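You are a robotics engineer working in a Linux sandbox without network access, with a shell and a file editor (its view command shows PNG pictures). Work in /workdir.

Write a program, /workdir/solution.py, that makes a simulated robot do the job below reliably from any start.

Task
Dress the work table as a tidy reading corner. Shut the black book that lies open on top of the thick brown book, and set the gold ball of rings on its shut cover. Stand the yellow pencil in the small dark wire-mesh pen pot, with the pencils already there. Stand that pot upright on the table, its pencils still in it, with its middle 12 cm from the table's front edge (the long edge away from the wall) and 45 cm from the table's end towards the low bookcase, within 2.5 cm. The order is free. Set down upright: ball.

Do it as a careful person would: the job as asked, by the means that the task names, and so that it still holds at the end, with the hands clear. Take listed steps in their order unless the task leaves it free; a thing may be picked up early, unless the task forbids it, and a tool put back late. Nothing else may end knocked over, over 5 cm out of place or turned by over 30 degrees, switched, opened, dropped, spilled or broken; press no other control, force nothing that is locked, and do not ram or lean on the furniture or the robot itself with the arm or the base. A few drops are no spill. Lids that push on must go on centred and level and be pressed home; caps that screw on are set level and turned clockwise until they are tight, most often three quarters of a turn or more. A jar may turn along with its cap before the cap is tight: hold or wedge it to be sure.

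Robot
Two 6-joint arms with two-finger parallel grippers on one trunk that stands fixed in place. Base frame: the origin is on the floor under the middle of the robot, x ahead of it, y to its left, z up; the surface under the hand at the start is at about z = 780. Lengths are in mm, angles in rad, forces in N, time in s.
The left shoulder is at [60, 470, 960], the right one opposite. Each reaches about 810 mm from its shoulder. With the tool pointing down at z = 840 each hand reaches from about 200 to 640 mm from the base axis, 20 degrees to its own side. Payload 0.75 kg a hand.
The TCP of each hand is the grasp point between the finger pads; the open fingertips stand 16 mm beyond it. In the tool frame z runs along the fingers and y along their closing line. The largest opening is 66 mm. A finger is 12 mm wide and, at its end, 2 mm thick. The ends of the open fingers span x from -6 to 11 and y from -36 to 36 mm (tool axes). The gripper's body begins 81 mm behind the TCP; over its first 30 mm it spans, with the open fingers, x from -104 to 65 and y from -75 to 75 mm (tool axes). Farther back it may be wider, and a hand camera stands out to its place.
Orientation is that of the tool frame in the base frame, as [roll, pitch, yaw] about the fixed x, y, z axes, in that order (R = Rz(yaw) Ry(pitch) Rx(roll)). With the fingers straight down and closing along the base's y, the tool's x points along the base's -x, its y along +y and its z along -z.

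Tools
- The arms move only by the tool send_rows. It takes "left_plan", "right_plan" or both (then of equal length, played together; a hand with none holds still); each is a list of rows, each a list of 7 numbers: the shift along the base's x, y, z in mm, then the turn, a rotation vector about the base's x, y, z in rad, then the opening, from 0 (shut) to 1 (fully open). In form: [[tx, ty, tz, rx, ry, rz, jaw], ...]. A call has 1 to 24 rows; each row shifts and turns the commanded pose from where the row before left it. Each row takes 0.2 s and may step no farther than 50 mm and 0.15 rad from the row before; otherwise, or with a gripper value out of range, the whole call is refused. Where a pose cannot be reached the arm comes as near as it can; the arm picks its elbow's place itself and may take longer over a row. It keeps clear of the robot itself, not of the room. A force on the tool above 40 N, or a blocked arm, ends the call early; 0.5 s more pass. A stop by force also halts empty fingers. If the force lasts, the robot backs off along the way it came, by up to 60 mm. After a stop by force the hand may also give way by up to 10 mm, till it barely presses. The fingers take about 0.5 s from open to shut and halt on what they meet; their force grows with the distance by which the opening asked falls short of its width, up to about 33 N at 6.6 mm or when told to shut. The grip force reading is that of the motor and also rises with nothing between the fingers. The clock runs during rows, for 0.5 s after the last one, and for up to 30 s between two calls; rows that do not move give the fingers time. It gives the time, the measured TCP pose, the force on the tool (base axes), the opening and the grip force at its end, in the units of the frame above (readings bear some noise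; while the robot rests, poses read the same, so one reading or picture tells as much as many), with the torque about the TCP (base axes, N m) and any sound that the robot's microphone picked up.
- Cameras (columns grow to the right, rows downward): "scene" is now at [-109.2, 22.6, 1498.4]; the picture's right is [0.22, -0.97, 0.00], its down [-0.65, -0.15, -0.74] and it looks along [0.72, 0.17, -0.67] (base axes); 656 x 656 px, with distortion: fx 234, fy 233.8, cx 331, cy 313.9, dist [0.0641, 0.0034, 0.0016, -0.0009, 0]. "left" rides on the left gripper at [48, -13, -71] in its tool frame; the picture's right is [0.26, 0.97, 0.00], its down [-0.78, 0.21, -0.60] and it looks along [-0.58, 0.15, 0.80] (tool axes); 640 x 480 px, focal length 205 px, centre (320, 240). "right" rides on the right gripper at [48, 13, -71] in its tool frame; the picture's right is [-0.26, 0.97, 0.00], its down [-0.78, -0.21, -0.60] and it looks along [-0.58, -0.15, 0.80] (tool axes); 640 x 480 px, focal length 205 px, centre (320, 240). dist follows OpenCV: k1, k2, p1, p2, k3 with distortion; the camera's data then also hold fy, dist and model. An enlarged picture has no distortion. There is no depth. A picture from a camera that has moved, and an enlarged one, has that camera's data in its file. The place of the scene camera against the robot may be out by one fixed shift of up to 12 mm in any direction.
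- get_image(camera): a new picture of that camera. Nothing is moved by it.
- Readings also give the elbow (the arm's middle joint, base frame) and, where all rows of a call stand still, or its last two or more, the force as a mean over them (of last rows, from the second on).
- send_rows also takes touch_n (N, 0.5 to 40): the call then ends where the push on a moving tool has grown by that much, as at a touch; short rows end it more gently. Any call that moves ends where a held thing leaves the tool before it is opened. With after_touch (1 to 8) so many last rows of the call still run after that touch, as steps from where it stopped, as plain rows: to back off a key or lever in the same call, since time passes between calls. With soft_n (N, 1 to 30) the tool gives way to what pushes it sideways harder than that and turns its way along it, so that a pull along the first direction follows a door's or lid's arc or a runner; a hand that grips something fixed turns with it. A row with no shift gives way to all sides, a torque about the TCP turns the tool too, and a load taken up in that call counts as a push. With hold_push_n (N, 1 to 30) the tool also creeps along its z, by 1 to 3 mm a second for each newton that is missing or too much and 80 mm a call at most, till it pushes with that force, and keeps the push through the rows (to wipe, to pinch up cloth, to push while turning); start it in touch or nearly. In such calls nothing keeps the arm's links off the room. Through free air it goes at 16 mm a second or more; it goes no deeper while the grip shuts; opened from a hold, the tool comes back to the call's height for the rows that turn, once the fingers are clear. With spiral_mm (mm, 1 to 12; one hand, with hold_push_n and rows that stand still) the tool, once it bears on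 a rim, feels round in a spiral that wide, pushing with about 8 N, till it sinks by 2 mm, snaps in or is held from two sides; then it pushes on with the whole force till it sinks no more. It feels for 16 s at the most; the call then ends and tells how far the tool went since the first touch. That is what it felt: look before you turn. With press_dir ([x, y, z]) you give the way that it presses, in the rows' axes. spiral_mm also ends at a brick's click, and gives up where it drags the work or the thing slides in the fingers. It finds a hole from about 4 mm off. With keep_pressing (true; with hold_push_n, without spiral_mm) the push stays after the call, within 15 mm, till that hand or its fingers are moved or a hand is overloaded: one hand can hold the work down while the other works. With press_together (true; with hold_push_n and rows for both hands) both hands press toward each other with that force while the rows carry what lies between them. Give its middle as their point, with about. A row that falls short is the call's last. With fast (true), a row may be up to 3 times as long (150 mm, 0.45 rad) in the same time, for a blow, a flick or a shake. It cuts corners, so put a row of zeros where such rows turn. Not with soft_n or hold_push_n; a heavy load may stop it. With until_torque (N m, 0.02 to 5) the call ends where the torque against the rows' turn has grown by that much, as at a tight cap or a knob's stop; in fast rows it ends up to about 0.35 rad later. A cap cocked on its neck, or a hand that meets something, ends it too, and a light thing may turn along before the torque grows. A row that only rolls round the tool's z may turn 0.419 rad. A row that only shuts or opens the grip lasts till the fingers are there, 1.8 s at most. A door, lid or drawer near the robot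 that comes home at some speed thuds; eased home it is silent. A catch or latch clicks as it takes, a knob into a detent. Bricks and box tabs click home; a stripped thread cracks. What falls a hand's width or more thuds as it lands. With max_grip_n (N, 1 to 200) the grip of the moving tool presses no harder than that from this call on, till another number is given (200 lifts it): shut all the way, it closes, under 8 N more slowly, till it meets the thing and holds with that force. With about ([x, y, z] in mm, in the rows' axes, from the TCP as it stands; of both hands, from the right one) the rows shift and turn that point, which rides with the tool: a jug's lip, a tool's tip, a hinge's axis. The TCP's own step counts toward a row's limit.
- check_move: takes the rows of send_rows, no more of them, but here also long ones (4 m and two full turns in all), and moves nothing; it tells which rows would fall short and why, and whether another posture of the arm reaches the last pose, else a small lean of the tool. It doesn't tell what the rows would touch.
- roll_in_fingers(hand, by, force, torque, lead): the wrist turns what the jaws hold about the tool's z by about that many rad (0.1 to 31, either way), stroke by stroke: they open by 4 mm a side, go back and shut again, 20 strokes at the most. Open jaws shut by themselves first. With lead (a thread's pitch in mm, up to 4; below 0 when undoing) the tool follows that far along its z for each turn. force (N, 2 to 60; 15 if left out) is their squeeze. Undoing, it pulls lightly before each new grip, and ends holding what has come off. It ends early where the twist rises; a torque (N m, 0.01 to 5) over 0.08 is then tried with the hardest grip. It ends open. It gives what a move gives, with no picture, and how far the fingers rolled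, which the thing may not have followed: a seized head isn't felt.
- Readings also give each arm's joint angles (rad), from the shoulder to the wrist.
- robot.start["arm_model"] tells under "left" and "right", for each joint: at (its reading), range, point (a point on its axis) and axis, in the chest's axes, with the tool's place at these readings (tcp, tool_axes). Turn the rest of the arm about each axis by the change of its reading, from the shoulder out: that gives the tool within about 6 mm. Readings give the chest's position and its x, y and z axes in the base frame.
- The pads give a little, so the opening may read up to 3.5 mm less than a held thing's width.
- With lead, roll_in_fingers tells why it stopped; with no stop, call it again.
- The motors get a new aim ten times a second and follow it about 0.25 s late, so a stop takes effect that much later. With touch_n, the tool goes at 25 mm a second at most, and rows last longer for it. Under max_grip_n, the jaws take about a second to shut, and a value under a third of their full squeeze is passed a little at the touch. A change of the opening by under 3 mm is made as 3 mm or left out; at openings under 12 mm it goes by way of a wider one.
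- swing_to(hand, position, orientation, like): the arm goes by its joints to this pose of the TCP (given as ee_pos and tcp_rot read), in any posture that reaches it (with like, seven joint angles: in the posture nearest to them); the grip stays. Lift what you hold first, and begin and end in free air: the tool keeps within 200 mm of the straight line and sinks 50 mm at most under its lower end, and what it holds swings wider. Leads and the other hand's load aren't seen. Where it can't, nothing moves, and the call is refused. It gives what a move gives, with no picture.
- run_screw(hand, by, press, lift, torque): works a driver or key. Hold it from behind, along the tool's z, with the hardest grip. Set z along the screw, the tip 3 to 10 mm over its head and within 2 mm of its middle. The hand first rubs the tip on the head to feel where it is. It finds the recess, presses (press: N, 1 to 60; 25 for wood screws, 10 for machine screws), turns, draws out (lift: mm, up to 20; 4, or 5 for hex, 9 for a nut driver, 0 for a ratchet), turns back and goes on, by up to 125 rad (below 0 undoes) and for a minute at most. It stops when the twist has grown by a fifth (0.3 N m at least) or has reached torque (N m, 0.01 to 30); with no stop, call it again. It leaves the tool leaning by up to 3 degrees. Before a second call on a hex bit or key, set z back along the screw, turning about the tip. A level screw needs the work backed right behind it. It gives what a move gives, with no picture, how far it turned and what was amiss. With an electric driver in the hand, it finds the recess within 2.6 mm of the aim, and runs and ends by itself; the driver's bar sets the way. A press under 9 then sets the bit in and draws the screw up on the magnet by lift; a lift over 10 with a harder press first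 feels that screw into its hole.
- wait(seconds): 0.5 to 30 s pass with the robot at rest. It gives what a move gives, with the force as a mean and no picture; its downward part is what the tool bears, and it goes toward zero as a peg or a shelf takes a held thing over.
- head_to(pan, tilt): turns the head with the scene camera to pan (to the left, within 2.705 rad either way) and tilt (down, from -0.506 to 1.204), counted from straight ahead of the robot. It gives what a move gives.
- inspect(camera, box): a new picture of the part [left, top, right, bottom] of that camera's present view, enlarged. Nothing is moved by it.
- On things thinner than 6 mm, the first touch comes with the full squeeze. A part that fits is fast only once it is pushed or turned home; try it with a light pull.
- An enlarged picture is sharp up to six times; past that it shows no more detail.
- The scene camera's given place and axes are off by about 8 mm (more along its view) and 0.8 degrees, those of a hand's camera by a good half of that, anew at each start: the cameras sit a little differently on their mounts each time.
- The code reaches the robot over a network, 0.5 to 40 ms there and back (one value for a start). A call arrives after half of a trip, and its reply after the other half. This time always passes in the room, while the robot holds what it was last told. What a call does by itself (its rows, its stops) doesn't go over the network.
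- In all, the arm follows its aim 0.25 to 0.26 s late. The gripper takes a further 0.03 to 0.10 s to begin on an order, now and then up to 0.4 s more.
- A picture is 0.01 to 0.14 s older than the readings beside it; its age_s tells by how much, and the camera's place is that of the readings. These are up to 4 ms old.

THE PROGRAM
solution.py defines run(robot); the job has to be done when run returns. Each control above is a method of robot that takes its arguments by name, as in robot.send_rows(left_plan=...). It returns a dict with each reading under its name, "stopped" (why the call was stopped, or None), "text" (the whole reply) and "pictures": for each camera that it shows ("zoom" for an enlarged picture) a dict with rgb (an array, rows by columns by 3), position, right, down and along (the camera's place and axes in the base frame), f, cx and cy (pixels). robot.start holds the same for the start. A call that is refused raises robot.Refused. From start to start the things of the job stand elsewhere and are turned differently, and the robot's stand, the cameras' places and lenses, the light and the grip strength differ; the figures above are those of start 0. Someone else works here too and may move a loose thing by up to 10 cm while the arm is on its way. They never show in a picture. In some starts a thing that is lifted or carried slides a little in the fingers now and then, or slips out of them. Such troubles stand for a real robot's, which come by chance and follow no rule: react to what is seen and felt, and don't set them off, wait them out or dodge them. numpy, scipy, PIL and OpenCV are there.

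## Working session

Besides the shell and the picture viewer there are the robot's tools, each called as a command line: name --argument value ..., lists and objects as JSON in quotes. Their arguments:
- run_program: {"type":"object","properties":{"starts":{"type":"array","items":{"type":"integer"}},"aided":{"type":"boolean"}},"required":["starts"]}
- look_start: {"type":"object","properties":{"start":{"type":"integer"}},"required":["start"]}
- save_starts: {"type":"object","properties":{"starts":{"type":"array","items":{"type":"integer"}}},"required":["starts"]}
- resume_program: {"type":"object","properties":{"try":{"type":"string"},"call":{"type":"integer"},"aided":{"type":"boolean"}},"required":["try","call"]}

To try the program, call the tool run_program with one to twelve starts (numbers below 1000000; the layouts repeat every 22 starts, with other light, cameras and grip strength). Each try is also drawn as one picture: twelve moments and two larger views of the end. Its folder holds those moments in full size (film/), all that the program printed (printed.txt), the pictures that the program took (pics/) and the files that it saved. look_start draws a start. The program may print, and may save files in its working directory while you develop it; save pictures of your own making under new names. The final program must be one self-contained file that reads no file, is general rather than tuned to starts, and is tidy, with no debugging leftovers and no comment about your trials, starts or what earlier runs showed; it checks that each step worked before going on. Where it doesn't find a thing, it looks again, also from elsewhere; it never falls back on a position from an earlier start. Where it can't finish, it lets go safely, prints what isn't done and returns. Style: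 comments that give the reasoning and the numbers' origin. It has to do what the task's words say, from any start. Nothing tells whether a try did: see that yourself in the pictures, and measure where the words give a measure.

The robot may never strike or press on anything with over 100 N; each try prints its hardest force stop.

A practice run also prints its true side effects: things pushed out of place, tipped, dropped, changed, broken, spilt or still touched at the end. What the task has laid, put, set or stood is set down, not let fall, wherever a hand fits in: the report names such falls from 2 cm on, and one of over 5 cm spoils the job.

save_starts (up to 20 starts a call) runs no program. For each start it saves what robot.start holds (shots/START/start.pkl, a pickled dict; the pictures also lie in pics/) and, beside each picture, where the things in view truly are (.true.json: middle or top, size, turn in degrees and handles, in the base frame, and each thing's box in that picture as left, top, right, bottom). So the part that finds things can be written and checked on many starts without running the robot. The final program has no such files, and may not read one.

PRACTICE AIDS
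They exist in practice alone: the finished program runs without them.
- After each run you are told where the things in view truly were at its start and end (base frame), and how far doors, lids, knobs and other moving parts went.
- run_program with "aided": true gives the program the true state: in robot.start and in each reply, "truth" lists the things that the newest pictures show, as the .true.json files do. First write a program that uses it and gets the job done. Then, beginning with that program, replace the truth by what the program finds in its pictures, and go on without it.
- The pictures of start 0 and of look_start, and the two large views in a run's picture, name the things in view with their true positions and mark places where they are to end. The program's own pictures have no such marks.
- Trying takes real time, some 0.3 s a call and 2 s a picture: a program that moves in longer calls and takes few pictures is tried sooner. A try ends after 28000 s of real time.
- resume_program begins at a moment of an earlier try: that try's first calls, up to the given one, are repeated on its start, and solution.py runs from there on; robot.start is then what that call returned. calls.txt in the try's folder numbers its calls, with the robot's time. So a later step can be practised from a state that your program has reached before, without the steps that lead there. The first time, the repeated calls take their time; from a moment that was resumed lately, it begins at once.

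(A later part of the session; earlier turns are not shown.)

run_program --starts '[200,201,202,203,204,205]' --aided false

```text
start 200: the program ran to its end; ended at 326 s after 219 calls; force stops 0; side effects: none; picture: runs/029_start200/film.png
truly, at the start (base frame, mm): pencil middle [538.0, 144.0, 784.0], turned -43.0 degrees; pen pot middle [530.0, 0.0, 829.0], turned -90.0 degrees; cover of marsh and meadowsweet middle [346.0, -201.0, 841.0], turned to 179.0 degrees (shut 0.0, open 185.0); ring ball ornament middle [274.0, -204.0, 810.0], turned 98.0 degrees; book middle [479.0, -201.0, 825.0], turned -90.0 degrees; work table top top [616.0, -150.0, 780.0], turned -90.0 degrees; pages of marsh and meadowsweet middle [477.0, -201.0, 833.0], turned to -0.0 degrees (shut 0.0, open 180.0); cover of the far side of the moor middle [474.0, -200.0, 819.0], turned to -0.0 degrees (shut 0.0, open 185.0); middle swivel ring middle [274.0, -204.0, 810.0], turned to 28.2 degrees (shut 0.0, open 360.0); inner swivel ring middle [274.0, -204.0, 810.0], turned to -10.3 degrees (shut 0.0, open 360.0); outer swivel ring middle [274.0, -204.0, 810.0], turned to 64.8 degrees (shut 0.0, open 360.0); pages of the far side of the moor middle [468.0, -200.0, 809.0], turned to -0.0 degrees (shut 0.0, open 180.0); book middle [470.0, -200.0, 790.0], turned -90.0 degrees; pencil middle [520.0, -16.0, 857.0], turned -91.0 degrees; pencil middle [533.0, -17.0, 856.0], turned -99.0 degrees; loan card middle [530.0, -410.0, 781.0], turned -96.0 degrees
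truly, at the end (base frame, mm): pencil middle [283.0, 78.0, 859.0], turned 103.0 degrees; pen pot middle [300.0, 96.0, 829.0], turned -83.0 degrees; cover of marsh and meadowsweet middle [483.0, -199.0, 837.0], turned to -0.0 degrees (shut 0.0, open 185.0); ring ball ornament middle [478.0, -197.0, 887.0], turned 79.0 degrees; book middle [479.0, -199.0, 825.0], turned -91.0 degrees; work table top top [616.0, -150.0, 780.0], turned -90.0 degrees; spray bottle trigger middle [542.0, -810.0, 1005.0], turned to -0.0 degrees (shut 0.0, open 20.0); sponge middle [520.0, -625.0, 796.0]; loan card middle [530.0, -410.0, 781.0], turned -96.0 degrees; middle swivel ring middle [478.0, -197.0, 887.0], turned to 34.2 degrees (shut 0.0, open 360.0); inner swivel ring middle [478.0, -197.0, 887.0], turned to -12.5 degrees (shut 0.0, open 360.0); outer swivel ring middle [478.0, -197.0, 887.0], turned to 71.8 degrees (shut 0.0, open 360.0); spray bottle middle [530.0, -775.0, 915.0], turned 110.0 degrees; rubber stamp middle [605.0, -515.0, 819.0], turned -78.0 degrees; pages of marsh and meadowsweet middle [477.0, -199.0, 833.0], turned to -0.0 degrees (shut 0.0, open 180.0)
truly, parts that move: cover of marsh and meadowsweet turns from 0 (shut) to 185 (open) degrees: 179 at the start, -0 to 179 on the way, -0 at the end; pages of marsh and meadowsweet turns from 0 (shut) to 180 (open) degrees: -0 at the start, -0 to -0 on the way, -0 at the end; cover of the far side of the moor turns from 0 (shut) to 185 (open) degrees: -0 at the start, -0 to -0 on the way, -0 at the end; middle swivel ring turns from 0 (shut) to 360 (open) degrees: 28.2 at the start, 28.2 to 34.2 on the way, 34.2 at the end; inner swivel ring turns from 0 (shut) to 360 (open) degrees: -10.3 at the start, -12.5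 to -10.3 on the way, -12.5 at the end; outer swivel ring turns from 0 (shut) to 360 (open) degrees: 64.8 at the start, 64.8 to 71.8 on the way, 71.8 at the end; pages of the far side of the moor turns from 0 (shut) to 180 (open) degrees: -0 at the start, -0 to -0 on the way, -0 at the end; lamp shade turns from 0 (shut) to 55 (open) degrees: -0 at the start, -0 to -0 on the way, -0 at the end
The reading corner is dressed.

start 201: the program ran to its end; ended at 336 s after 229 calls; force stops 0; side effects: none; picture: runs/029_start201/film.png
truly, at the start (base frame, mm): pencil middle [565.0, 171.0, 784.0], turned 30.0 degrees; pen pot middle [530.0, 50.0, 829.0], turned -90.0 degrees; cover of marsh and meadowsweet middle [611.0, -151.0, 834.0], turned to 185.0 degrees (shut 0.0, open 185.0); ring ball ornament middle [316.0, -203.0, 828.0], turned -52.0 degrees; book middle [478.0, -146.0, 825.0], turned 88.0 degrees; inner swivel ring middle [316.0, -203.0, 828.0], turned to -0.0 degrees (shut 0.0, open 360.0); middle swivel ring middle [316.0, -203.0, 828.0], turned to -0.0 degrees (shut 0.0, open 360.0); outer swivel ring middle [316.0, -203.0, 828.0], turned to -0.0 degrees (shut 0.0, open 360.0); pages of marsh and meadowsweet middle [480.0, -146.0, 833.0], turned to -0.0 degrees (shut 0.0, open 180.0); cover of the far side of the moor middle [474.0, -150.0, 819.0], turned to -0.0 degrees (shut 0.0, open 185.0); pages of the far side of the moor middle [468.0, -150.0, 809.0], turned to -0.0 degrees (shut 0.0, open 180.0); book middle [470.0, -150.0, 790.0], turned -90.0 degrees; loan card middle [530.0, -360.0, 781.0], turned -96.0 degrees; pencil middle [520.0, 34.0, 857.0], turned -91.0 degrees; pencil middle [533.0, 33.0, 856.0],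 turned -99.0 degrees; loan card middle [635.0, -350.0, 781.0], turned -86.0 degrees
truly, at the end (base frame, mm): pencil middle [310.0, 158.0, 855.0], turned -1.0 degrees; pen pot middle [325.0, 148.0, 829.0], turned -95.0 degrees; cover of marsh and meadowsweet middle [474.0, -141.0, 837.0], turned to -0.0 degrees (shut 0.0, open 185.0); ring ball ornament middle [479.0, -138.0, 887.0], turned -120.0 degrees; book middle [477.0, -141.0, 825.0], turned 89.0 degrees; work table top top [616.0, -100.0, 780.0], turned -90.0 degrees; spray bottle trigger middle [543.0, -759.0, 1005.0], turned to -0.0 degrees (shut 0.0, open 20.0); sponge middle [520.0, -575.0, 796.0]; spray bottle middle [530.0, -725.0, 915.0], turned 110.0 degrees; loan card middle [530.0, -360.0, 781.0], turned -96.0 degrees; rubber stamp middle [605.0, -465.0, 819.0], turned -78.0 degrees
truly, parts that move: cover of marsh and meadowsweet turns from 0 (shut) to 185 (open) degrees: 185 at the start, -0 to 185 on the way, -0 at the end; inner swivel ring turns from 0 (shut) to 360 (open) degrees: -0 at the start, -0 to -0 on the way, -0 at the end; middle swivel ring turns from 0 (shut) to 360 (open) degrees: -0 at the start, -0 to -0 on the way, -0 at the end; outer swivel ring turns from 0 (shut) to 360 (open) degrees: -0 at the start, -0 to -0 on the way, 0 at the end; pages of marsh and meadowsweet turns from 0 (shut) to 180 (open) degrees: -0 at the start, -0 to -0 on the way, -0 at the end; cover of the far side of the moor turns from 0 (shut) to 185 (open) degrees: -0 at the start, -0 to -0 on the way, -0 at the end; pages of the far side of the moor turns from 0 (shut) to 180 (open) degrees: -0 at the start, -0 to -0 on the way, -0 at the end; embosser lever turns from 0 (shut) to 34 (open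) degrees: -0 at the start, -0 to -0 on the way, -0 at the end
The reading corner is dressed.

start 202: the program ran to its end; ended at 309 s after 213 calls; force stops 0; side effects: none; picture: runs/029_start202/film.png
truly, at the start (base frame, mm): pencil middle [531.0, 127.0, 784.0], turned -146.0 degrees; pen pot middle [530.0, 0.0, 829.0], turned -90.0 degrees; cover of marsh and meadowsweet middle [349.0, -202.0, 856.0], turned to 165.9 degrees (shut 0.0, open 185.0); ring ball ornament middle [263.0, -279.0, 829.0], turned 167.0 degrees; book middle [479.0, -201.0, 825.0], turned -90.0 degrees; work table top top [616.0, -150.0, 780.0], turned -90.0 degrees; pages of marsh and meadowsweet middle [477.0, -201.0, 833.0], turned to -0.0 degrees (shut 0.0, open 180.0); cover of the far side of the moor middle [474.0, -200.0, 819.0], turned to -0.0 degrees (shut 0.0, open 185.0); outer swivel ring middle [263.0, -279.0, 829.0], turned to -0.0 degrees (shut 0.0, open 360.0); middle swivel ring middle [263.0, -279.0, 829.0], turned to -0.0 degrees (shut 0.0, open 360.0); inner swivel ring middle [263.0, -279.0, 829.0], turned to -0.0 degrees (shut 0.0, open 360.0); pages of the far side of the moor middle [468.0, -200.0, 809.0], turned to -0.0 degrees (shut 0.0, open 180.0); loan card middle [530.0, -410.0, 781.0], turned -96.0 degrees; book middle [470.0, -200.0, 790.0], turned -90.0 degrees; pencil middle [520.0, -16.0, 857.0], turned -91.0 degrees; pencil middle [533.0, -17.0, 856.0], turned -99.0 degrees
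truly, at the end (base frame, mm): pencil middle [292.0, 103.0, 870.0], turned 173.0 degrees; pen pot middle [322.0, 94.0, 829.0], turned -94.0 degrees; cover of marsh and meadowsweet middle [487.0, -195.0, 837.0], turned to -0.0 degrees (shut 0.0, open 185.0); ring ball ornament middle [483.0, -193.0, 887.0], turned 167.0 degrees; book middle [483.0, -195.0, 825.0], turned -91.0 degrees; work table top top [616.0, -150.0, 780.0], turned -90.0 degrees; sponge middle [520.0, -625.0, 796.0]; loan card middle [530.0, -410.0, 781.0], turned -96.0 degrees; spray bottle middle [530.0, -775.0, 915.0], turned 110.0 degrees; rubber stamp middle [605.0, -515.0, 819.0], turned -78.0 degrees; inner swivel ring middle [483.0, -193.0, 887.0], turned to 0.0 degrees (shut 0.0, open 360.0); outer swivel ring middle [483.0, -193.0, 887.0], turned to 0.0 degrees (shut 0.0, open 360.0); middle swivel ring middle [483.0, -193.0, 887.0], turned to 0.0 degrees (shut 0.0, open 360.0)
truly, parts that move: cover of marsh and meadowsweet turns from 0 (shut) to 185 (open) degrees: 165.9 at the start, -0 to 165.9 on the way, -0 at the end; pages of marsh and meadowsweet turns from 0 (shut) to 180 (open) degrees: -0 at the start, -0 to -0 on the way, -0 at the end; cover of the far side of the moor turns from 0 (shut) to 185 (open) degrees: -0 at the start, -0 to -0 on the way, -0 at the end; outer swivel ring turns from 0 (shut) to 360 (open) degrees: -0 at the start, -0 to -0 on the way, 0 at the end; middle swivel ring turns from 0 (shut) to 360 (open) degrees: -0 at the start, -0 to -0 on the way, 0 at the end; inner swivel ring turns from 0 (shut) to 360 (open) degrees: -0 at the start, -0 to -0 on the way, 0 at the end; pages of the far side of the moor turns from 0 (shut) to 180 (open) degrees: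 -0 at the start, -0 to -0 on the way, -0 at the end; spray bottle trigger turns from 0 (shut) to 20 (open) degrees: -0 at the start, -0 to -0 on the way, -0 at the end
The reading corner is dressed.

start 203: the program ran to its end; ended at 324 s after 217 calls; force stops 0; side effects: none; picture: runs/029_start203/film.png
truly, at the start (base frame, mm): pencil middle [537.0, 259.0, 786.0], turned 55.0 degrees; pen pot middle [530.0, 100.0, 829.0], turned -90.0 degrees; cover of marsh and meadowsweet middle [348.0, -101.0, 852.0], turned to 169.5 degrees (shut 0.0, open 185.0); ring ball ornament middle [277.0, -237.0, 829.0], turned 129.0 degrees; book middle [479.0, -101.0, 825.0], turned -90.0 degrees; work table top top [616.0, -50.0, 780.0], turned -90.0 degrees; inner swivel ring middle [277.0, -237.0, 829.0], turned to 0.4 degrees (shut 0.0, open 360.0); outer swivel ring middle [277.0, -237.0, 829.0], turned to 0.4 degrees (shut 0.0, open 360.0); middle swivel ring middle [277.0, -237.0, 829.0], turned to 0.0 degrees (shut 0.0, open 360.0); pages of marsh and meadowsweet middle [477.0, -101.0, 833.0], turned to -0.0 degrees (shut 0.0, open 180.0); cover of the far side of the moor middle [474.0, -100.0, 819.0], turned to -0.0 degrees (shut 0.0, open 185.0); pencil middle [520.0, 84.0, 857.0], turned -91.0 degrees; pencil middle [533.0, 83.0, 856.0], turned -99.0 degrees
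truly, at the end (base frame, mm): pencil middle [294.0, 201.0, 870.0], turned 117.0 degrees; pen pot middle [320.0, 195.0, 829.0], turned -93.0 degrees; cover of marsh and meadowsweet middle [483.0, -92.0, 837.0], turned to -0.0 degrees (shut 0.0, open 185.0); ring ball ornament middle [476.0, -88.0, 887.0], turned 128.0 degrees; book middle [480.0, -92.0, 825.0], turned -92.0 degrees; work table top top [616.0, -50.0, 780.0], turned -90.0 degrees; spray bottle middle [530.0, -675.0, 915.0], turned 110.0 degrees; sponge middle [520.0, -525.0, 796.0]; pencil middle [310.0, 179.0, 856.0], turned -95.0 degrees; pencil middle [322.0, 178.0, 856.0], turned -102.0 degrees; rubber stamp middle [605.0, -415.0, 819.0], turned -78.0 degrees
truly, parts that move: cover of marsh and meadowsweet turns from 0 (shut) to 185 (open) degrees: 169.5 at the start, -0 to 169.5 on the way, -0 at the end; inner swivel ring turns from 0 (shut) to 360 (open) degrees: 0.4 at the start, 0.4 to 0.4 on the way, 0.4 at the end; outer swivel ring turns from 0 (shut) to 360 (open) degrees: 0.4 at the start, 0.4 to 0.4 on the way, 0.4 at the end; middle swivel ring turns from 0 (shut) to 360 (open) degrees: 0 at the start, 0 to 0 on the way, 0 at the end; pages of marsh and meadowsweet turns from 0 (shut) to 180 (open) degrees: -0 at the start, -0 to -0 on the way, -0 at the end; cover of the far side of the moor turns from 0 (shut) to 185 (open) degrees: -0 at the start, -0 to -0 on the way, -0 at the end; spray bottle trigger turns from 0 (shut) to 20 (open) degrees: -0 at the start, -0 to -0 on the way, -0 at the end; pages of the far side of the moor turns from 0 (shut) to 180 (open) degrees: -0 at the start, -0 to -0 on the way, -0 at the end
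The reading corner is dressed.

start 204: the program ran to its end; ended at 318 s after 219 calls; force stops 0; side effects: none; picture: runs/029_start204/film.png
truly, at the start (base frame, mm): pencil middle [539.0, 226.0, 784.0], turned -49.0 degrees; pen pot middle [530.0, 100.0, 829.0], turned -90.0 degrees; cover of marsh and meadowsweet middle [351.0, -102.0, 863.0], turned to 159.7 degrees (shut 0.0, open 185.0); ring ball ornament middle [297.0, -109.0, 828.0], turned -168.0 degrees; book middle [479.0, -101.0, 825.0], turned -90.0 degrees; work table top top [616.0, -50.0, 780.0], turned -90.0 degrees; inner swivel ring middle [297.0, -109.0, 828.0], turned to -0.0 degrees (shut 0.0, open 360.0); outer swivel ring middle [297.0, -109.0, 828.0], turned to -0.0 degrees (shut 0.0, open 360.0); middle swivel ring middle [297.0, -109.0, 828.0], turned to -0.0 degrees (shut 0.0, open 360.0); pages of marsh and meadowsweet middle [477.0, -101.0, 833.0], turned to -0.0 degrees (shut 0.0, open 180.0); cover of the far side of the moor middle [474.0, -100.0, 819.0], turned to -0.0 degrees (shut 0.0, open 185.0); pages of the far side of the moor middle [468.0, -100.0, 809.0], turned to -0.0 degrees (shut 0.0, open 180.0); pencil middle [520.0, 84.0, 857.0], turned -91.0 degrees; book middle [470.0, -100.0, 790.0], turned -90.0 degrees; pencil middle [533.0, 83.0, 856.0], turned -99.0 degrees; loan card middle [530.0, -310.0, 781.0], turned -96.0 degrees
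truly, at the end (base frame, mm): pencil middle [306.0, 215.0, 858.0], turned -98.0 degrees; pen pot middle [321.0, 197.0, 829.0], turned -91.0 degrees; cover of marsh and meadowsweet middle [485.0, -96.0, 837.0], turned to -0.0 degrees (shut 0.0, open 185.0); ring ball ornament middle [483.0, -94.0, 887.0], turned -168.0 degrees; book middle [481.0, -96.0, 825.0], turned -91.0 degrees; work table top top [616.0, -50.0, 780.0], turned -90.0 degrees; spray bottle trigger middle [542.0, -710.0, 1005.0], turned to -0.0 degrees (shut 0.0, open 20.0); spray bottle middle [530.0, -675.0, 915.0], turned 110.0 degrees; sponge middle [520.0, -525.0, 796.0]; pencil middle [310.0, 181.0, 857.0], turned -95.0 degrees; pencil middle [322.0, 180.0, 856.0], turned -102.0 degrees; rubber stamp middle [605.0, -415.0, 819.0], turned -78.0 degrees
truly, parts that move: cover of marsh and meadowsweet turns from 0 (shut) to 185 (open) degrees: 159.7 at the start, -0 to 159.7 on the way, -0 at the end; inner swivel ring turns from 0 (shut) to 360 (open) degrees: -0 at the start, -0 to -0 on the way, -0 at the end; outer swivel ring turns from 0 (shut) to 360 (open) degrees: -0 at the start, -0 to -0 on the way, -0 at the end; middle swivel ring turns from 0 (shut) to 360 (open) degrees: -0 at the start, -0 to -0 on the way, -0 at the end; pages of marsh and meadowsweet turns from 0 (shut) to 180 (open) degrees: -0 at the start, -0 to -0 on the way, -0 at the end; cover of the far side of the moor turns from 0 (shut) to 185 (open) degrees: -0 at the start, -0 to -0 on the way, -0 at the end; pages of the far side of the moor turns from 0 (shut) to 180 (open) degrees: -0 at the start, -0 to -0 on the way, -0 at the end; spray bottle trigger turns from 0 (shut) to 20 (open) degrees: -0 at the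 start, -0 to -0 on the way, -0 at the end
The reading corner is dressed.

start 205: the program ran to its end; ended at 329 s after 224 calls; force stops 0; side effects: none; picture: runs/029_start205/film.png
truly, at the start (base frame, mm): pencil middle [529.0, 148.0, 784.0], turned 177.0 degrees; pen pot middle [530.0, 0.0, 829.0], turned -90.0 degrees; cover of marsh and meadowsweet middle [350.0, -202.0, 861.0], turned to 162.1 degrees (shut 0.0, open 185.0); ring ball ornament middle [288.0, -299.0, 828.0], turned 32.0 degrees; book middle [479.0, -201.0, 825.0], turned -90.0 degrees; work table top top [616.0, -150.0, 780.0], turned -90.0 degrees; outer swivel ring middle [288.0, -299.0, 828.0], turned to -0.0 degrees (shut 0.0, open 360.0); inner swivel ring middle [288.0, -299.0, 828.0], turned to -0.0 degrees (shut 0.0, open 360.0); middle swivel ring middle [288.0, -299.0, 828.0], turned to -0.0 degrees (shut 0.0, open 360.0); pages of marsh and meadowsweet middle [477.0, -201.0, 833.0], turned to -0.0 degrees (shut 0.0, open 180.0); pencil middle [520.0, -16.0, 857.0], turned -91.0 degrees; cover of the far side of the moor middle [474.0, -200.0, 819.0], turned to -0.0 degrees (shut 0.0, open 185.0); pencil middle [533.0, -17.0, 856.0], turned -99.0 degrees; pages of the far side of the moor middle [468.0, -200.0, 809.0], turned to -0.0 degrees (shut 0.0, open 180.0); book middle [470.0, -200.0, 790.0], turned -90.0 degrees; loan card middle [530.0, -410.0, 781.0], turned -96.0 degrees
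truly, at the end (base frame, mm): pencil middle [300.0, 93.0, 870.0], turned 80.0 degrees; pen pot middle [324.0, 97.0, 829.0], turned -81.0 degrees; cover of marsh and meadowsweet middle [482.0, -201.0, 837.0], turned to -0.0 degrees (shut 0.0, open 185.0); ring ball ornament middle [478.0, -201.0, 887.0], turned 32.0 degrees; book middle [479.0, -201.0, 825.0], turned -91.0 degrees; work table top top [616.0, -150.0, 780.0], turned -90.0 degrees; spray bottle trigger middle [542.0, -810.0, 1005.0], turned to -0.0 degrees (shut 0.0, open 20.0); sponge middle [520.0, -625.0, 796.0]; loan card middle [530.0, -410.0, 781.0], turned -96.0 degrees; inner swivel ring middle [478.0, -201.0, 887.0], turned to -0.0 degrees (shut 0.0, open 360.0); middle swivel ring middle [478.0, -201.0, 887.0], turned to 0.0 degrees (shut 0.0, open 360.0); outer swivel ring middle [478.0, -201.0, 887.0], turned to 0.0 degrees (shut 0.0, open 360.0); spray bottle middle [530.0, -775.0, 915.0], turned 110.0 degrees; rubber stamp middle [605.0, -515.0, 819.0], turned -78.0 degrees; pages of marsh and meadowsweet middle [477.0, -201.0, 833.0], turned to -0.0 degrees (shut 0.0, open 180.0); embosser lever middle [715.0, -515.0, 916.0], turned to -0.0 degrees (shut 0.0, open 34.0)
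truly, parts that move: cover of marsh and meadowsweet turns from 0 (shut) to 185 (open) degrees: 162.1 at the start, -0 to 162.1 on the way, -0 at the end; outer swivel ring turns from 0 (shut) to 360 (open) degrees: -0 at the start, -0 to -0 on the way, 0 at the end; inner swivel ring turns from 0 (shut) to 360 (open) degrees: -0 at the start, -0 to -0 on the way, -0 at the end; middle swivel ring turns from 0 (shut) to 360 (open) degrees: -0 at the start, -0 to -0 on the way, 0 at the end; pages of marsh and meadowsweet turns from 0 (shut) to 180 (open) degrees: -0 at the start, -0 to -0 on the way, -0 at the end; cover of the far side of the moor turns from 0 (shut) to 185 (open) degrees: -0 at the start, -0 to -0 on the way, -0 at the end; pages of the far side of the moor turns from 0 (shut) to 180 (open) degrees: -0 at the start, -0 to -0 on the way, -0 at the end; lamp shade turns from 0 (shut) to 55 (open) degrees: -0 at the start, -0 to -0 on the way, -0 at the end
The reading corner is dressed.
```

View /workdir/runs/029_start200/film.png

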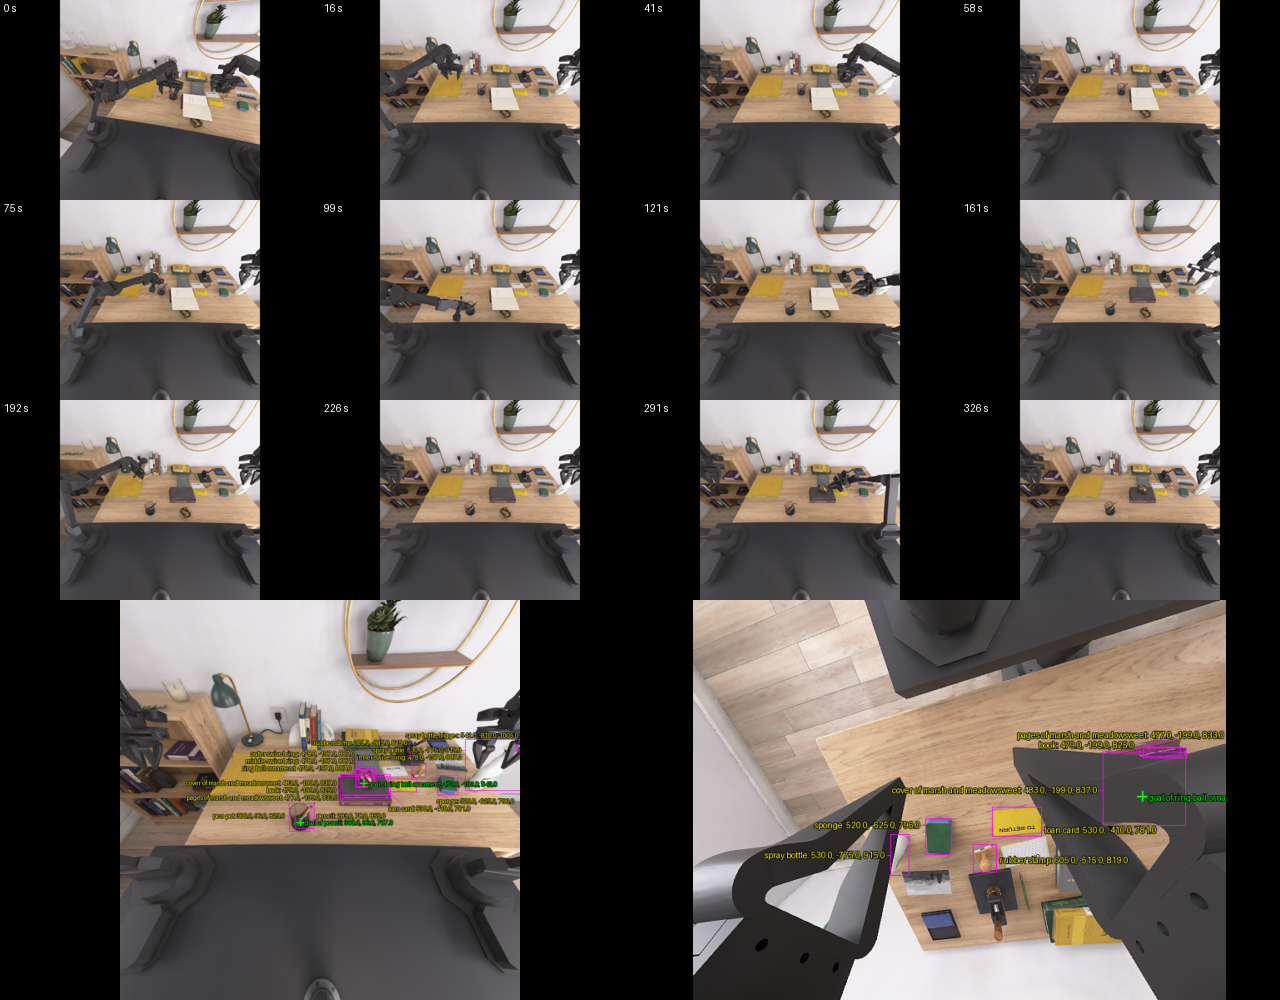

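```bash
cd /workdir && ls runs/029_start200 runs/029_start200/pics | head -120; cat runs/029_start200/printed.txt; cat src/60_job.py
```

```text
runs/029_start200:
calls.txt
film
film.png
pics
printed.txt
solution.py

runs/029_start200/pics:
000_left.json
000_left.png
000_right.json
000_right.png
000_scene.json
000_scene.png
003_scene.json
003_scene.png
009_zoom.json
009_zoom.png
010_zoom.json
010_zoom.png
011_zoom.json
011_zoom.png
015_zoom.json
015_zoom.png
017_zoom.json
017_zoom.png
022_left.json
022_left.png
027_left.json
027_left.png
031_zoom.json
031_zoom.png
033_zoom.json
033_zoom.png
037_right.json
037_right.png
042_right.json
042_right.png
043_zoom.json
043_zoom.png
046_left.json
046_left.png
048_right.json
048_right.png
051_left.json
051_left.png
052_zoom.json
052_zoom.png
053_zoom.json
053_zoom.png
054_zoom.json
054_zoom.png
055_zoom.json
055_zoom.png
056_zoom.json
056_zoom.png
057_zoom.json
057_zoom.png
058_zoom.json
058_zoom.png
066_left.json
066_left.png
069_left.json
069_left.png
070_zoom.json
070_zoom.png
080_zoom.json
080_zoom.png
088_left.json
088_left.png
102_zoom.json
102_zoom.png
103_zoom.json
103_zoom.png
104_zoom.json
104_zoom.png
105_zoom.json
105_zoom.png
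106_zoom.json
106_zoom.png
107_zoom.json
107_zoom.png
109_zoom.json
109_zoom.png
114_right.json
114_right.png
117_right.json
117_right.png
122_zoom.json
122_zoom.png
129_right.json
129_right.png
138_zoom.json
138_zoom.png
139_zoom.json
139_zoom.png
140_zoom.json
140_zoom.png
141_zoom.json
141_zoom.png
142_zoom.json
142_zoom.png
143_zoom.json
143_zoom.png
144_zoom.json
144_zoom.png
149_left.json
149_left.png
152_left.json
152_left.png
153_zoom.json
153_zoom.png
169_left.json
169_left.png
170_zoom.json
170_zoom.png
173_left.json
173_left.png
175_zoom.json
The reading corner is dressed.


# ---------------------------------------------------------------- the job

ABOVE_ALL = 975.0  # 25 over the highest thing in the way, a pencil in the pot
FROM_FRONT, FROM_END = 120.0, 450.0  # where the pot is to stand


def raised(pose, height):
    return pose[0] + height * UP, pose[1]


def backed(pose, distance):
    return pose[0] - distance * pose[1][:, 2], pose[1]


class Job:
    def __init__(self, robot):
        self.robot, self.failures = robot, (Failed, robot.Refused)
        self.arms = [Arm(robot, side) for side in ("left", "right")]
        self.away = set(self.arms)  # the arms that aren't parked
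        self.head = self.sweep = self.table = self.goal = None
        self.book = self.last_book = self.pot = self.pencil = self.ball = self.ball_middle = None
        # The pot goes first, since it may stand in the way of the hand that shuts the book.
        self.steps = {"stand the pot in its place": (self.pot_placed, self.move_pot),
                      "shut the black book": (self.book_shut, self.shut_book),
                      "stand the yellow pencil in the pot": (self.pencil_stood, self.stand_pencil),
                      "set the ball on the book": (self.ball_set, self.set_ball)}
        self.undone = list(self.steps)

    # ---- getting about

    def swing(self, arm, pose, pace=30.0):
        self.away.add(arm)
        arm.swing(pose, pace)

    def park(self, arm):
        """Out of the head's view of the things, and tilted to see the table's front edge."""
        if arm in self.away:
            arm.follow([self.overhead(arm, arm.pose)])
            arm.swing((np.array([290.0, np.sign(arm.chain.shoulder[1]) * 500, 1100]), turn([0, 0.3, 0]) @ TOOL_DOWN))
            self.away.remove(arm)

    def look_out(self, arm):
        """Brings a hand high over its half of the things."""
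        self.swing(arm, (np.array([400.0, np.sign(arm.chain.shoulder[1]) * 250 - 50, 1060]), TOOL_DOWN))

    def overhead(self, arm, pose):
        """A pose lifted till the whole hand is above all things, and drawn in as far as the reach asks."""
        place, axes = pose
        lowest = place[2] + (hand_points(WIDEST) @ axes.T)[:, 2].min()
        inward = unit((arm.chain.shoulder - place) * [1, 1, 0])
        places = place + max(ABOVE_ALL - lowest, 0) * UP + np.outer(np.arange(0, 200, 10), inward)
        slack = arm.posture(places, np.tile(axes, (len(places), 1, 1)))[1]
        return places[np.argmax(slack > 0.05)], axes

    def sight(self, arm):
        """Where too little wood is in view, a sighting from a posture near by still holds."""
        try:
            arm.sight(self.table)
        except Failed:
            if abs(arm.q - arm.q_sighted).max() > 0.6:
                raise

    def go_to(self, arm, pose):
        """Comes down on a pose from above. A large move spoils the arm's calibration, so it
        sights the table before it goes down, and again when it is there."""
        arm.approaches.append(pose)
        self.swing(arm, self.overhead(arm, pose))
        self.sight(arm)
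        arm.follow([pose])
        self.sight(arm)
        # Friction and a fresh sighting account for up to 2 cm.
        if norm(arm.pose[0] - pose[0]) > 35:
            raise Failed(f"the {arm.side} hand didn't get to {pose[0].round()}")

    def recover(self):
        """After a failure: each hand takes back what it holds, lets go, draws back and parks."""
        for arm in [arm for arm in self.arms if arm in self.away]:
            with suppress(*self.failures):
                arm.rest()  # fingers that have just lost a thing are still closing
                if arm.holds:
                    arm.take_back()
            with suppress(*self.failures):
                arm.open_to(max(arm.opening, BALL_OPENING))
                if arm.pose[0][2] < ABOVE_ALL:
                    arm.follow([backed(arm.pose, 40)], 8)
            with suppress(*self.failures):
                self.park(arm)

    # ---- looking

    def from_around(self, arm, look):
        """Gives look() from where the hand is, or else from one of some places near by."""
        place, axes = arm.pose
        for shift in ([-30, 90, 20], [40, -90, 40], [-50, 0, 70]):
            with suppress(Failed):
                return look()
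            self.swing(arm, (place + shift, axes))
        return look()

    def draw_map(self):
        for arm in self.arms:
            self.park(arm)
        self.sweep = self.head.sweep()
        self.table = GrainMap(self.sweep)

    def calibrate(self):
        """Makes the cameras, the fingers and the map agree, and finds where the pot belongs."""
        self.head = Head(self.robot)
        self.draw_map()
        sightings = []
        for arm in self.arms:
            self.look_out(arm)
            self.from_around(arm, arm.find_fingers)
            arm.feel_play()
            sightings.append(self.from_around(arm, lambda: arm.sight(self.table)))
            self.park(arm)
            with suppress(Failed):
                sightings.append(arm.sight(self.table))
        self.head.level(sightings)
        # The book is the largest thing of known size, and so gives the map its scale.
        with suppress(Failed):
            guesses = guess_open_book([self.head.posed(view) for view in self.sweep])
            self.head.rescale(fit_open_book(self.head.zoom(guesses[0].hinge, 210), guesses)[1])
        self.table = GrainMap([self.head.posed(view) for view in self.sweep])
        for arm in self.arms:
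            arm.forget()
            self.from_around(arm, lambda: arm.sight(self.table))
        # The low bookcase stands on the left, and the left hand parks over that corner.
        left = self.arms[0]
        corner, to_wall, to_end = self.from_around(left, lambda: find_corner(left.sight(self.table)[0]))
        self.goal = corner + FROM_FRONT * to_wall - FROM_END * to_end

    def seek(self, find, *known):
        """Gives find(views, zoom, *known) for the head, or else for a hand that looks down from
        high up; None if the thing is not to be seen."""
        with suppress(Failed):
            return find(self.sweep, self.head.zoom, *known)
        for arm in self.arms:
            self.look_out(arm)
            arm.open_to(WIDEST)
            try:
                return find([arm.sight(self.table)[0]], arm.zoom, *known)
            except Failed:
                continue
            finally:
                self.park(arm)
        return None

    def survey(self):
        """Finds all things afresh, and what is still to do."""
        self.draw_map()
        self.book = self.seek(find_book, self.last_book)
        self.last_book = self.book or self.last_book
        self.ball, self.ball_middle = None, self.seek(self.spot_ball)
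        self.pot = self.seek(find_pot)
        self.pencil = self.pot and self.seek(find_pencil, self.pot)
        if self.pencil_stood():
            self.pot.pencils = np.concatenate([self.pot.pencils, [self.pencil.ends]])
        self.undone = [name for name, (done, _) in self.steps.items() if not done()]

    def spot_ball(self, views, _):
        """Roughly where the ball is, on the shut book or else on the table."""
        if self.book_shut():
            with suppress(Failed):
                middle = spot_ball(views, Book.TOP + Ball.STANDS)
                if self.book.distance(middle - (Ball.STANDS + 1) * UP) < 2:
                    return middle
        return spot_ball(views, TABLE_Z + Ball.STANDS)

    def look_at_ball(self):
        """The ball's whole pose, from the head and the nearer hand; views are added till it is sure."""
        middle = self.ball_middle
        arm = min(self.arms, key=lambda arm: norm(arm.chain.shoulder - middle))
        views, bearing = [self.head.zoom(middle, 70)], azimuth(middle - arm.chain.shoulder)
        arm.open_to(WIDEST)
        for swerve in (-0.6, 0.6, 0.0):
            pose = middle + 147 * UP - 20 * heading(bearing + swerve), yaw(bearing + swerve) @ TOOL_DOWN
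            self.swing(arm, self.overhead(arm, pose))
            self.sight(arm)
            views.append(arm.zoom(middle, 68))
            for guess in (middle, centre_ball(views, middle)):
                ball, _, share = find_ball(views, guess)
                if share > 0.68:
                    return ball
        raise Failed("the ball's rings can't be made out")

    def ball_at_hand(self, arm, ball):
        """The ball as the hand sees it from near by. If held, it may have slid or swung in the pinch."""
        view, (place, axes) = arm.zoom(ball.middle, 62), arm.pose
        for finger in finger_points(arm.width, [0, 60]):
            view.hide(place + finger @ axes.T)
        return refit_ball(view, ball, arm.pose, (8, 0, 6, 0.5) if arm.holds else (10, 10, 10, 0))

    def distances(self, *but):
        """The distance functions of the things that a hand has to keep clear of."""
        found = [thing.distance for thing in (self.book, self.pot) if thing and thing not in but]
        if self.ball_middle is not None and self.ball not in but:
            found.append(lambda points: norm(points - self.ball_middle) - 50)
        return found

    # ---- the steps, each with the test that it is done

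    def pot_placed(self):
        # Half of the 25 allowed; the rest is for the errors of the map and the table's corner.
        return self.pot is not None and norm(self.pot.foot - self.goal) < 12

    def expect_pot(self):
        """A last look by the head, since someone may have moved the pot while the arm was on its way."""
        value, foot = pot_near(self.head.zoom(self.pot.foot + 70 * UP, 120), self.pot.foot)
        if value < 0.15 or norm(foot - self.pot.foot) > 8:
            raise Failed("the pot is no longer where it was")

    def move_pot(self):
        if self.pot is None:
            raise Failed("the pen pot is not to be found")
        if self.pencil and not self.pencil.stands and line_distance(self.goal, *self.pencil.ends) < 50:
            raise Failed("the yellow pencil lies where the pot belongs")
        plan = plan_pot(self.arms, self.pot, self.goal, self.distances(self.pot))
        arm, (above, hold, lifted, over, down, off) = plan.arm, plan.poses
        arm.open_to(POT_OPENING)
        self.go_to(arm, above)
        shift = spot_pot([arm.zoom(self.pot.foot + 50 * UP, 110)]) - self.pot.foot
        if norm(shift) > 8:
            raise Failed("the pot is no longer where it was")
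        hold, lifted = (hold[0] + shift, hold[1]), (lifted[0] + shift, lifted[1])
        arm.follow([raised(hold, 32)], 10)
        arm.settle(raised(hold, 32), 3.0, 4)
        arm.follow([hold], 8)
        arm.settle(hold, 2.5, 3)
        self.expect_pot()
        arm.grip()
        arm.follow([lifted], 6)
        arm.settle(lifted, 4.0, 3)
        arm.follow([over], 12)
        self.sight(arm)
        arm.follow([raised(down, 8)], 5)
        arm.settle(raised(down, 8), 3.0, 3)
        arm.touch_down(down)
        arm.open_to(POT_OPENING)
        arm.follow([off], 8)

    def book_shut(self):
        return self.book is not None and self.book.angle == 0

    def shut_book(self):
        if self.book is None:
            raise Failed("the black book is not to be found")
        plan = plan_cover(self.arms, self.book, self.distances(self.book))
        arm, poses = plan.arm, plan.poses
        arm.open_to(FORK_ENTRY)
        self.go_to(arm, poses[0])
        arm.follow(poses[1:2], 10)
        arm.settle(poses[1], 2.0, 5)
        view, (place, axes) = self.head.zoom(self.book.hinge, 210), arm.pose
        view.hide(place + hand_points(FORK_ENTRY) @ axes.T)
        if norm(fit_open_book(view, [self.book])[0].cover_corners() - self.book.cover_corners()).max() > 8:
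            raise Failed("the cover is no longer where it was")
        arm.follow(poses[2:3], 8)
        arm.open_to(FORK_OPENING)
        arm.follow(poses[3:10], 14)
        self.sight(arm)
        arm.follow(poses[10:12], 8)
        arm.settle(poses[11], 2.5, 2)
        arm.follow(poses[12:13], 5)
        arm.follow(poses[13:], 10)

    def pencil_stood(self):
        return self.pencil is not None and self.pencil.stands

    def stand_pencil(self):
        if self.pencil is None:
            raise Failed("the yellow pencil or the pot is not to be found")
        arm = min(self.arms, key=lambda arm: norm(arm.chain.shoulder - self.pot.foot))
        plan = plan_pencil(arm, self.pencil, self.table, self.distances())
        arm.open_to(PENCIL_OPENING)
        self.go_to(arm, plan.poses[0])
        view = arm.zoom(self.pencil.middle, 110)
        pencil, score = refit_pencil(view, self.pencil, plan.poses[1][0], UP, [4, 10, 0.1])
        if score < 0.2:
            raise Failed("the pencil is no longer where it was")
        across = np.cross(UP, pencil.direction)
        shift = across * ((pencil.middle - plan.poses[1][0]) @ across)
        wide, narrow, tipped, drawn = [(place + shift, axes) for place, axes in plan.poses[1:]]
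        arm.follow([raised(wide, 12)], 10)
        arm.settle(raised(wide, 12), 2.0, 5)
        arm.touch_down(wide)
        # A hand that is rolled stands on one finger, and gets lower as that one is drawn in.
        arm.open_to(PENCIL_NARROW)
        arm.touch_down(narrow)
        arm.grip()
        pencil, held = Pencil(pencil.middle, plan.x[0] * pencil.direction), arm.pose
        over = plan_standing(arm, pencil, self.pot, self.distances(self.pot)).poses[0]
        if apart(narrow, drawn) > 1:
            arm.follow([tipped], 12)
            arm.follow([drawn], 1.1)  # 5 mm a second gives the cloth time to slip off
        arm.follow([raised(drawn, 50), self.overhead(arm, drawn)], 12)
        arm.swing(raised(over, 45), 20)
        self.sight(arm)
        # The fingers hide its lower end from the hand's camera, so the head looks.
        pencil, held = pencil.moved(held, arm.pose), arm.pose
        pencil, score = refit_pencil(self.head.zoom(pencil.middle, 130), pencil, held[0], held[1][:, 1], [30, 8, 0.5])
        if score < 0.15 or not arm.holds:
            raise Failed("the pencil is not in the fingers")
        over, inside, back = plan_standing(arm, pencil, self.pot, self.distances(self.pot)).poses
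        arm.follow([over], 10)
        self.sight(arm)
        arm.settle(over, 1.5, 5)
        self.expect_pot()
        arm.follow([inside], 6)
        arm.open_to(PENCIL_OPENING)
        arm.follow([back], 8)

    def ball_set(self):
        """Upright, and on the cover with 2 cm to spare."""
        if not self.book_shut() or self.ball_middle is None or self.ball_middle[2] < Book.TOP:
            return False
        with suppress(Failed):
            self.ball = self.ball or self.look_at_ball()
            off = abs((self.ball.middle - self.book.middle) @ np.transpose([self.book.out, self.book.side]))
            return self.ball.tilt < np.radians(6) and off[0] < 45 and off[1] < 85
        return False

    def set_ball(self):
        if self.ball_middle is None:
            raise Failed("the ball is not to be found")
        ball = self.ball = self.ball or self.look_at_ball()
        plan = plan_ball(self.arms, ball, self.book.middle, self.distances(ball))
        arm, (before, hold, *way, over, down) = plan.arm, plan.poses
        for other in set(self.arms) - {arm}:
            self.park(other)
        arm.open_to(BALL_OPENING)
        self.go_to(arm, before)
        # The fingers clear the band by only 5 a side; the second look is from just short of it.
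        for pace in (8, 3):
            found = self.ball_at_hand(arm, ball)
            spin = found.axes @ ball.axes.T
            hold, ball = (found.middle + spin @ (hold[0] - ball.middle), spin @ hold[1]), found
            if norm(backed(hold, 14)[0] - arm.pose[0]) > 3:
                arm.follow([backed(hold, 14)], pace)
            arm.settle(backed(hold, 14), 1.2)
        arm.follow([hold], 3)
        arm.settle(hold, 1.5, 3)
        arm.grip()
        held = arm.pose
        arm.follow(way, 10)
        self.sight(arm)
        arm.follow([raised(over, 5)], 10)
        # The ball tips over from a tilt of 5 degrees, so how it hangs is measured twice.
        for height in (14, 6):
            self.sight(arm)
            ball, held = self.ball_at_hand(arm, ball.moved(held, arm.pose)), arm.pose
            spin = shortest_turn(ball.up, UP)
            down = self.book.middle + Ball.STANDS * UP + spin @ (held[0] - ball.middle), spin @ held[1]
            arm.follow([raised(down, height)], 4)
            arm.settle(raised(down, height), 1.5, 5)
        arm.touch_down(down)
        # Barely open, the fingers steady it while it rocks.
        arm.open_to(14.0)
        arm.open_to(BALL_OPENING)
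        arm.follow([backed(arm.pose, 45)], 5)

    def work(self):
        """Does what a fresh look shows to be undone, till nothing is or the tries are used up."""
        tries = dict.fromkeys(self.steps, 0)
        self.calibrate()
        while True:
            self.survey()
            # Each step gets three tries in a row and six in all: another may clear the way for it.
            ready = [name for name in self.undone
                     if tries[name] < 6 and (self.steps[name][1] != self.set_ball or self.book_shut())]
            if not ready:
                return
            name = min(ready, key=lambda name: tries[name] // 3)
            tries[name] += 1
            try:
                self.steps[name][1]()
            except self.failures as failure:
                print(f"Trying to {name}: {failure}.")
                self.recover()


def run(robot):
    job = Job(robot)
    try:
        job.work()
    except job.failures as failure:
        print(f"Giving up: {failure}.")
    finally:
        job.recover()
    print("Not done: " + "; ".join(job.undone) + "." if job.undone else "The reading corner is dressed.")
```

```bash
cd /workdir && cut -c1-150 runs/029_start200/calls.txt | sed -n '58,104p;145,200p'; cat dev/log.py dev/full.py; sed -n '/^class Head/,$p' src/20_table.py
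```

```text
58 72.0 s get_image
59 72.9 s inspect
60 74.5 s send_rows
61 75.2 s send_rows
62 76.0 s send_rows
63 76.7 s send_rows
64 78.4 s send_rows
65 79.1 s send_rows
66 80.0 s send_rows
67 80.0 s inspect
68 81.4 s send_rows
69 82.9 s send_rows
70 83.8 s send_rows
71 89.2 s send_rows
72 89.9 s send_rows
73 90.8 s send_rows
74 90.8 s get_image
75 94.2 s send_rows
76 95.0 s send_rows
77 96.5 s send_rows
78 97.4 s send_rows
79 98.1 s send_rows
80 99.5 s send_rows
81 102.0 s send_rows
82 103.3 s send_rows
83 108.6 s send_rows
84 111.9 s send_rows
85 112.0 s inspect
86 112.0 s inspect
87 112.0 s inspect
88 112.9 s inspect
89 114.3 s inspect
90 114.5 s inspect
91 115.2 s inspect
92 116.8 s send_rows
93 119.8 s send_rows
94 120.8 s send_rows
95 120.8 s get_image
96 123.8 s send_rows
97 124.7 s send_rows
98 124.7 s get_image
99 126.8 s send_rows
100 127.5 s send_rows
101 128.2 s send_rows
102 128.2 s inspect
103 130.6 s send_rows
104 131.9 s send_rows
145 207.2 s send_rows
146 207.2 s get_image
147 208.8 s send_rows
148 208.8 s inspect
149 213.8 s send_rows
150 215.1 s send_rows
151 217.2 s send_rows
152 219.1 s send_rows
153 224.4 s send_rows
154 226.2 s send_rows
155 226.2 s inspect
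156 226.2 s inspect
157 226.2 s inspect
158 226.9 s inspect
159 228.1 s inspect
160 228.2 s inspect
161 228.5 s inspect
162 229.8 s send_rows
163 234.6 s send_rows
164 235.5 s send_rows
165 235.5 s get_image
166 236.4 s inspect
167 248.6 s send_rows
168 251.4 s send_rows
169 252.3 s send_rows
170 252.3 s get_image
171 255.8 s send_rows
172 256.7 s send_rows
173 256.7 s get_image
174 257.5 s inspect
175 259.4 s send_rows
176 260.1 s send_rows
177 260.1 s inspect
178 262.2 s send_rows
179 263.5 s send_rows
180 268.9 s send_rows
181 274.3 s send_rows
182 275.2 s send_rows
183 276.1 s send_rows
184 276.1 s get_image
185 282.1 s send_rows
186 283.0 s send_rows
187 283.1 s get_image
188 283.9 s inspect
189 285.9 s send_rows
190 286.6 s send_rows
191 287.5 s send_rows
192 287.5 s get_image
193 288.4 s inspect
194 289.7 s send_rows
195 290.8 s send_rows
196 291.8 s send_rows
197 292.7 s send_rows
198 293.4 s send_rows
199 294.7 s send_rows
200 296.0 s send_rows


import pickle
class Log:
    def __init__(s,robot): s._r=robot; s.start=robot.start; s.Refused=robot.Refused; s.L=[('start',{},robot.start)]
    def __getattr__(s,n):
        def f(**k):
            r=getattr(s._r,n)(**k); s.L.append((n,k,r)); return r
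        return f
    def note(s,name,x): s.L.append(('note',name,x))
    def save(s): pickle.dump(s.L,open('log.pkl','wb'))
np.set_printoptions(precision=1,suppress=True,linewidth=170)
np.set_printoptions(precision=1,suppress=True,linewidth=170)
def plain(x): return dict(x.__dict__,VIEW=1) if isinstance(x,View) else {k:plain(v) for k,v in x.items()} if isinstance(x,dict) else [plain(v) for v in x] if isinstance(x,(list,tuple)) else x
_run=globals().get("run")
def run(robot):
    robot=Log(robot)
    try: go(robot)
    finally: robot.save()
import sys
np.set_printoptions(precision=1)
_F=open('dev.txt','w'); _R=[None]
def _say(*a): print(len(_R[0].L),*a,file=_F,flush=True)
def _spy(owner,name,fmt):
    f=getattr(owner,name) if owner else globals()[name]
    def w(*a,**k):
        try: r=f(*a,**k)
        except Failed as e: _say(name,'FAILED',e); raise
        t=fmt(r,*a)
        if t is not None: _say(name,t)
        return r
    setattr(owner,name,w) if owner else globals().__setitem__(name,w)
for _n in ('plan_pot','plan_cover','plan_pencil','plan_standing','plan_ball'): _spy(None,_n,lambda p,*a:f'{p.arm.side} {[round(float(v),2) for v in p.x]} {p.cost:.1f}')
_spy(None,'find_ball',lambda r,v,m:f'{len(v)} {r[0].middle} tilt {np.degrees(r[0].tilt):.1f} share {r[2]:.2f}')
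_spy(None,'refit_pencil',lambda r,v,p,*a:f'{r[0].ends[1]-p.ends[1]} {r[1]:.2f}')
_spy(None,'find_pot',lambda r,*a:None)
_spy(None,'find_book',lambda r,*a:None)
_spy(None,'find_pencil',lambda r,*a:None)
_spy(None,'standing_pencil',lambda r,v,p:f'{r[0]:.2f}' if r[0]>0.2 else None)
_spy(None,'pot_near',lambda r,v,f:f'{r[1]-f} {r[0]:.2f}' if sys._getframe(2).f_code.co_name=='expect_pot' else None)
_spy(None,'refit_ball',lambda r,v,b,p,x:f'{(r.middle-b.middle)@p[1]} {np.degrees(turn_vector(r.axes@b.axes.T))@p[1]}')
_spy(Job,'survey',lambda r,j:f'pot {j.pot and j.pot.foot[:2]-j.goal[:2]} pencil {j.pencil and j.pencil.middle} book {j.book and j.book.x[:2]} {j.book and np.degrees(j.book.x[2:])} ball {j.ball_middle}')
_spy(Arm,'touch_down',lambda r,a,p:f'{a.pose[0]-p[0]} {np.degrees(norm(turn_vector(a.pose[1]@p[1].T))):.1f}')
_spy(Job,'go_to',lambda r,j,a,p:f'{norm(a.pose[0]-p[0]):.0f}')
_spy(Arm,'grip',lambda r,a:f'{a.width}')
_spy(Arm,'sight',lambda r,*a:None if len(r[1])>100 else f'only {len(r[1])}')
_spy(Arm,'send',lambda r,*a:None)
_spy(Arm,'settle',lambda r,a,p,*x:None if r else f'short {(a.pose[0]-p[0])@p[1]}')
def go(robot):
    _R[0]=robot; _run(robot)
class Head:
    """The head camera. It keeps one pose, so that one correction of that pose holds throughout."""

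    def __init__(self, robot):
        self.robot = robot
        robot.head_to(pan=0.0, tilt=0.87)  # towards the middle of the table, 500 ahead
        robot.wait(seconds=0.5)
        self.whole = robot.get_image(camera="scene")["pictures"]["scene"]
        self.told = View(self.whole)
        self.place, self.axes, self.wood = self.told.place, self.told.axes, wood_tone(self.told)

    def posed(self, view):
        view.place, view.axes, view.wood = self.place, self.axes, self.wood
        return view

    def zoom(self, point, radius):
        """An enlarged picture of all within `radius` of a point."""
        local = (np.asarray(point, float) - self.place) @ self.axes
        flat = local[:2] / local[2]
        k1, k2 = self.whole["dist"][:2]
        middle = flat * (1 + k1 * (flat @ flat) + k2 * (flat @ flat) ** 2) * self.told.f + self.told.centre
        half = self.told.f * radius / local[2]
        middle = np.clip(middle, half, np.array(self.told.rgb.shape[1::-1]) - half)
        box = [int(v) for v in (*(middle - half), *(middle + half))]
        return self.posed(View(self.robot.inspect(camera="scene", box=box)["pictures"]["zoom"]))

    def sweep(self):
        """Three pictures that cover the table at about 1 mm a pixel."""
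        return [self.zoom([470, y, TABLE_Z], 290) for y in (-420, 320, -50)]

    def level(self, sightings):
        """Corrects the camera's tilt: only at the right tilt is the map a true likeness of the
        table, which the hand cameras' (view, pixels, map points) fit without strain."""

        def tilted(x):
            lean = turn([x[0] / 500, x[1] / 500, 0])
            return lean, MAP_PIVOT + lean @ (self.place - MAP_PIVOT)

        def misfit(x):
            lean, place = tilted(x)
            parts = [x[:2] / 10]  # the stated error of about 1 degree
            for (view, pixels, points), move in zip(sightings, x[2:].reshape(-1, 6)):
                ends = []
                for origin, rays in ((place, (points - self.place) @ lean.T),
                                     (view.place + move[:3], view.rays(pixels) @ turn(move[3:] / 200).T)):
                    ends.append(origin[:2] + rays[:, :2] * (TABLE_Z - origin[2]) / rays[:, 2:])
                parts.append((ends[0] - ends[1]).ravel() / 0.5)
            return np.concatenate(parts)

        lean, self.place = tilted(least_squares(misfit, np.zeros(2 + 6 * len(sightings)), loss="soft_l1").x)
        self.axes = lean @ self.axes

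    def rescale(self, factor):
        """Corrects the camera's distance from the table, which sets the map's scale."""
        self.place = MAP_PIVOT + factor * (self.place - MAP_PIVOT)
```

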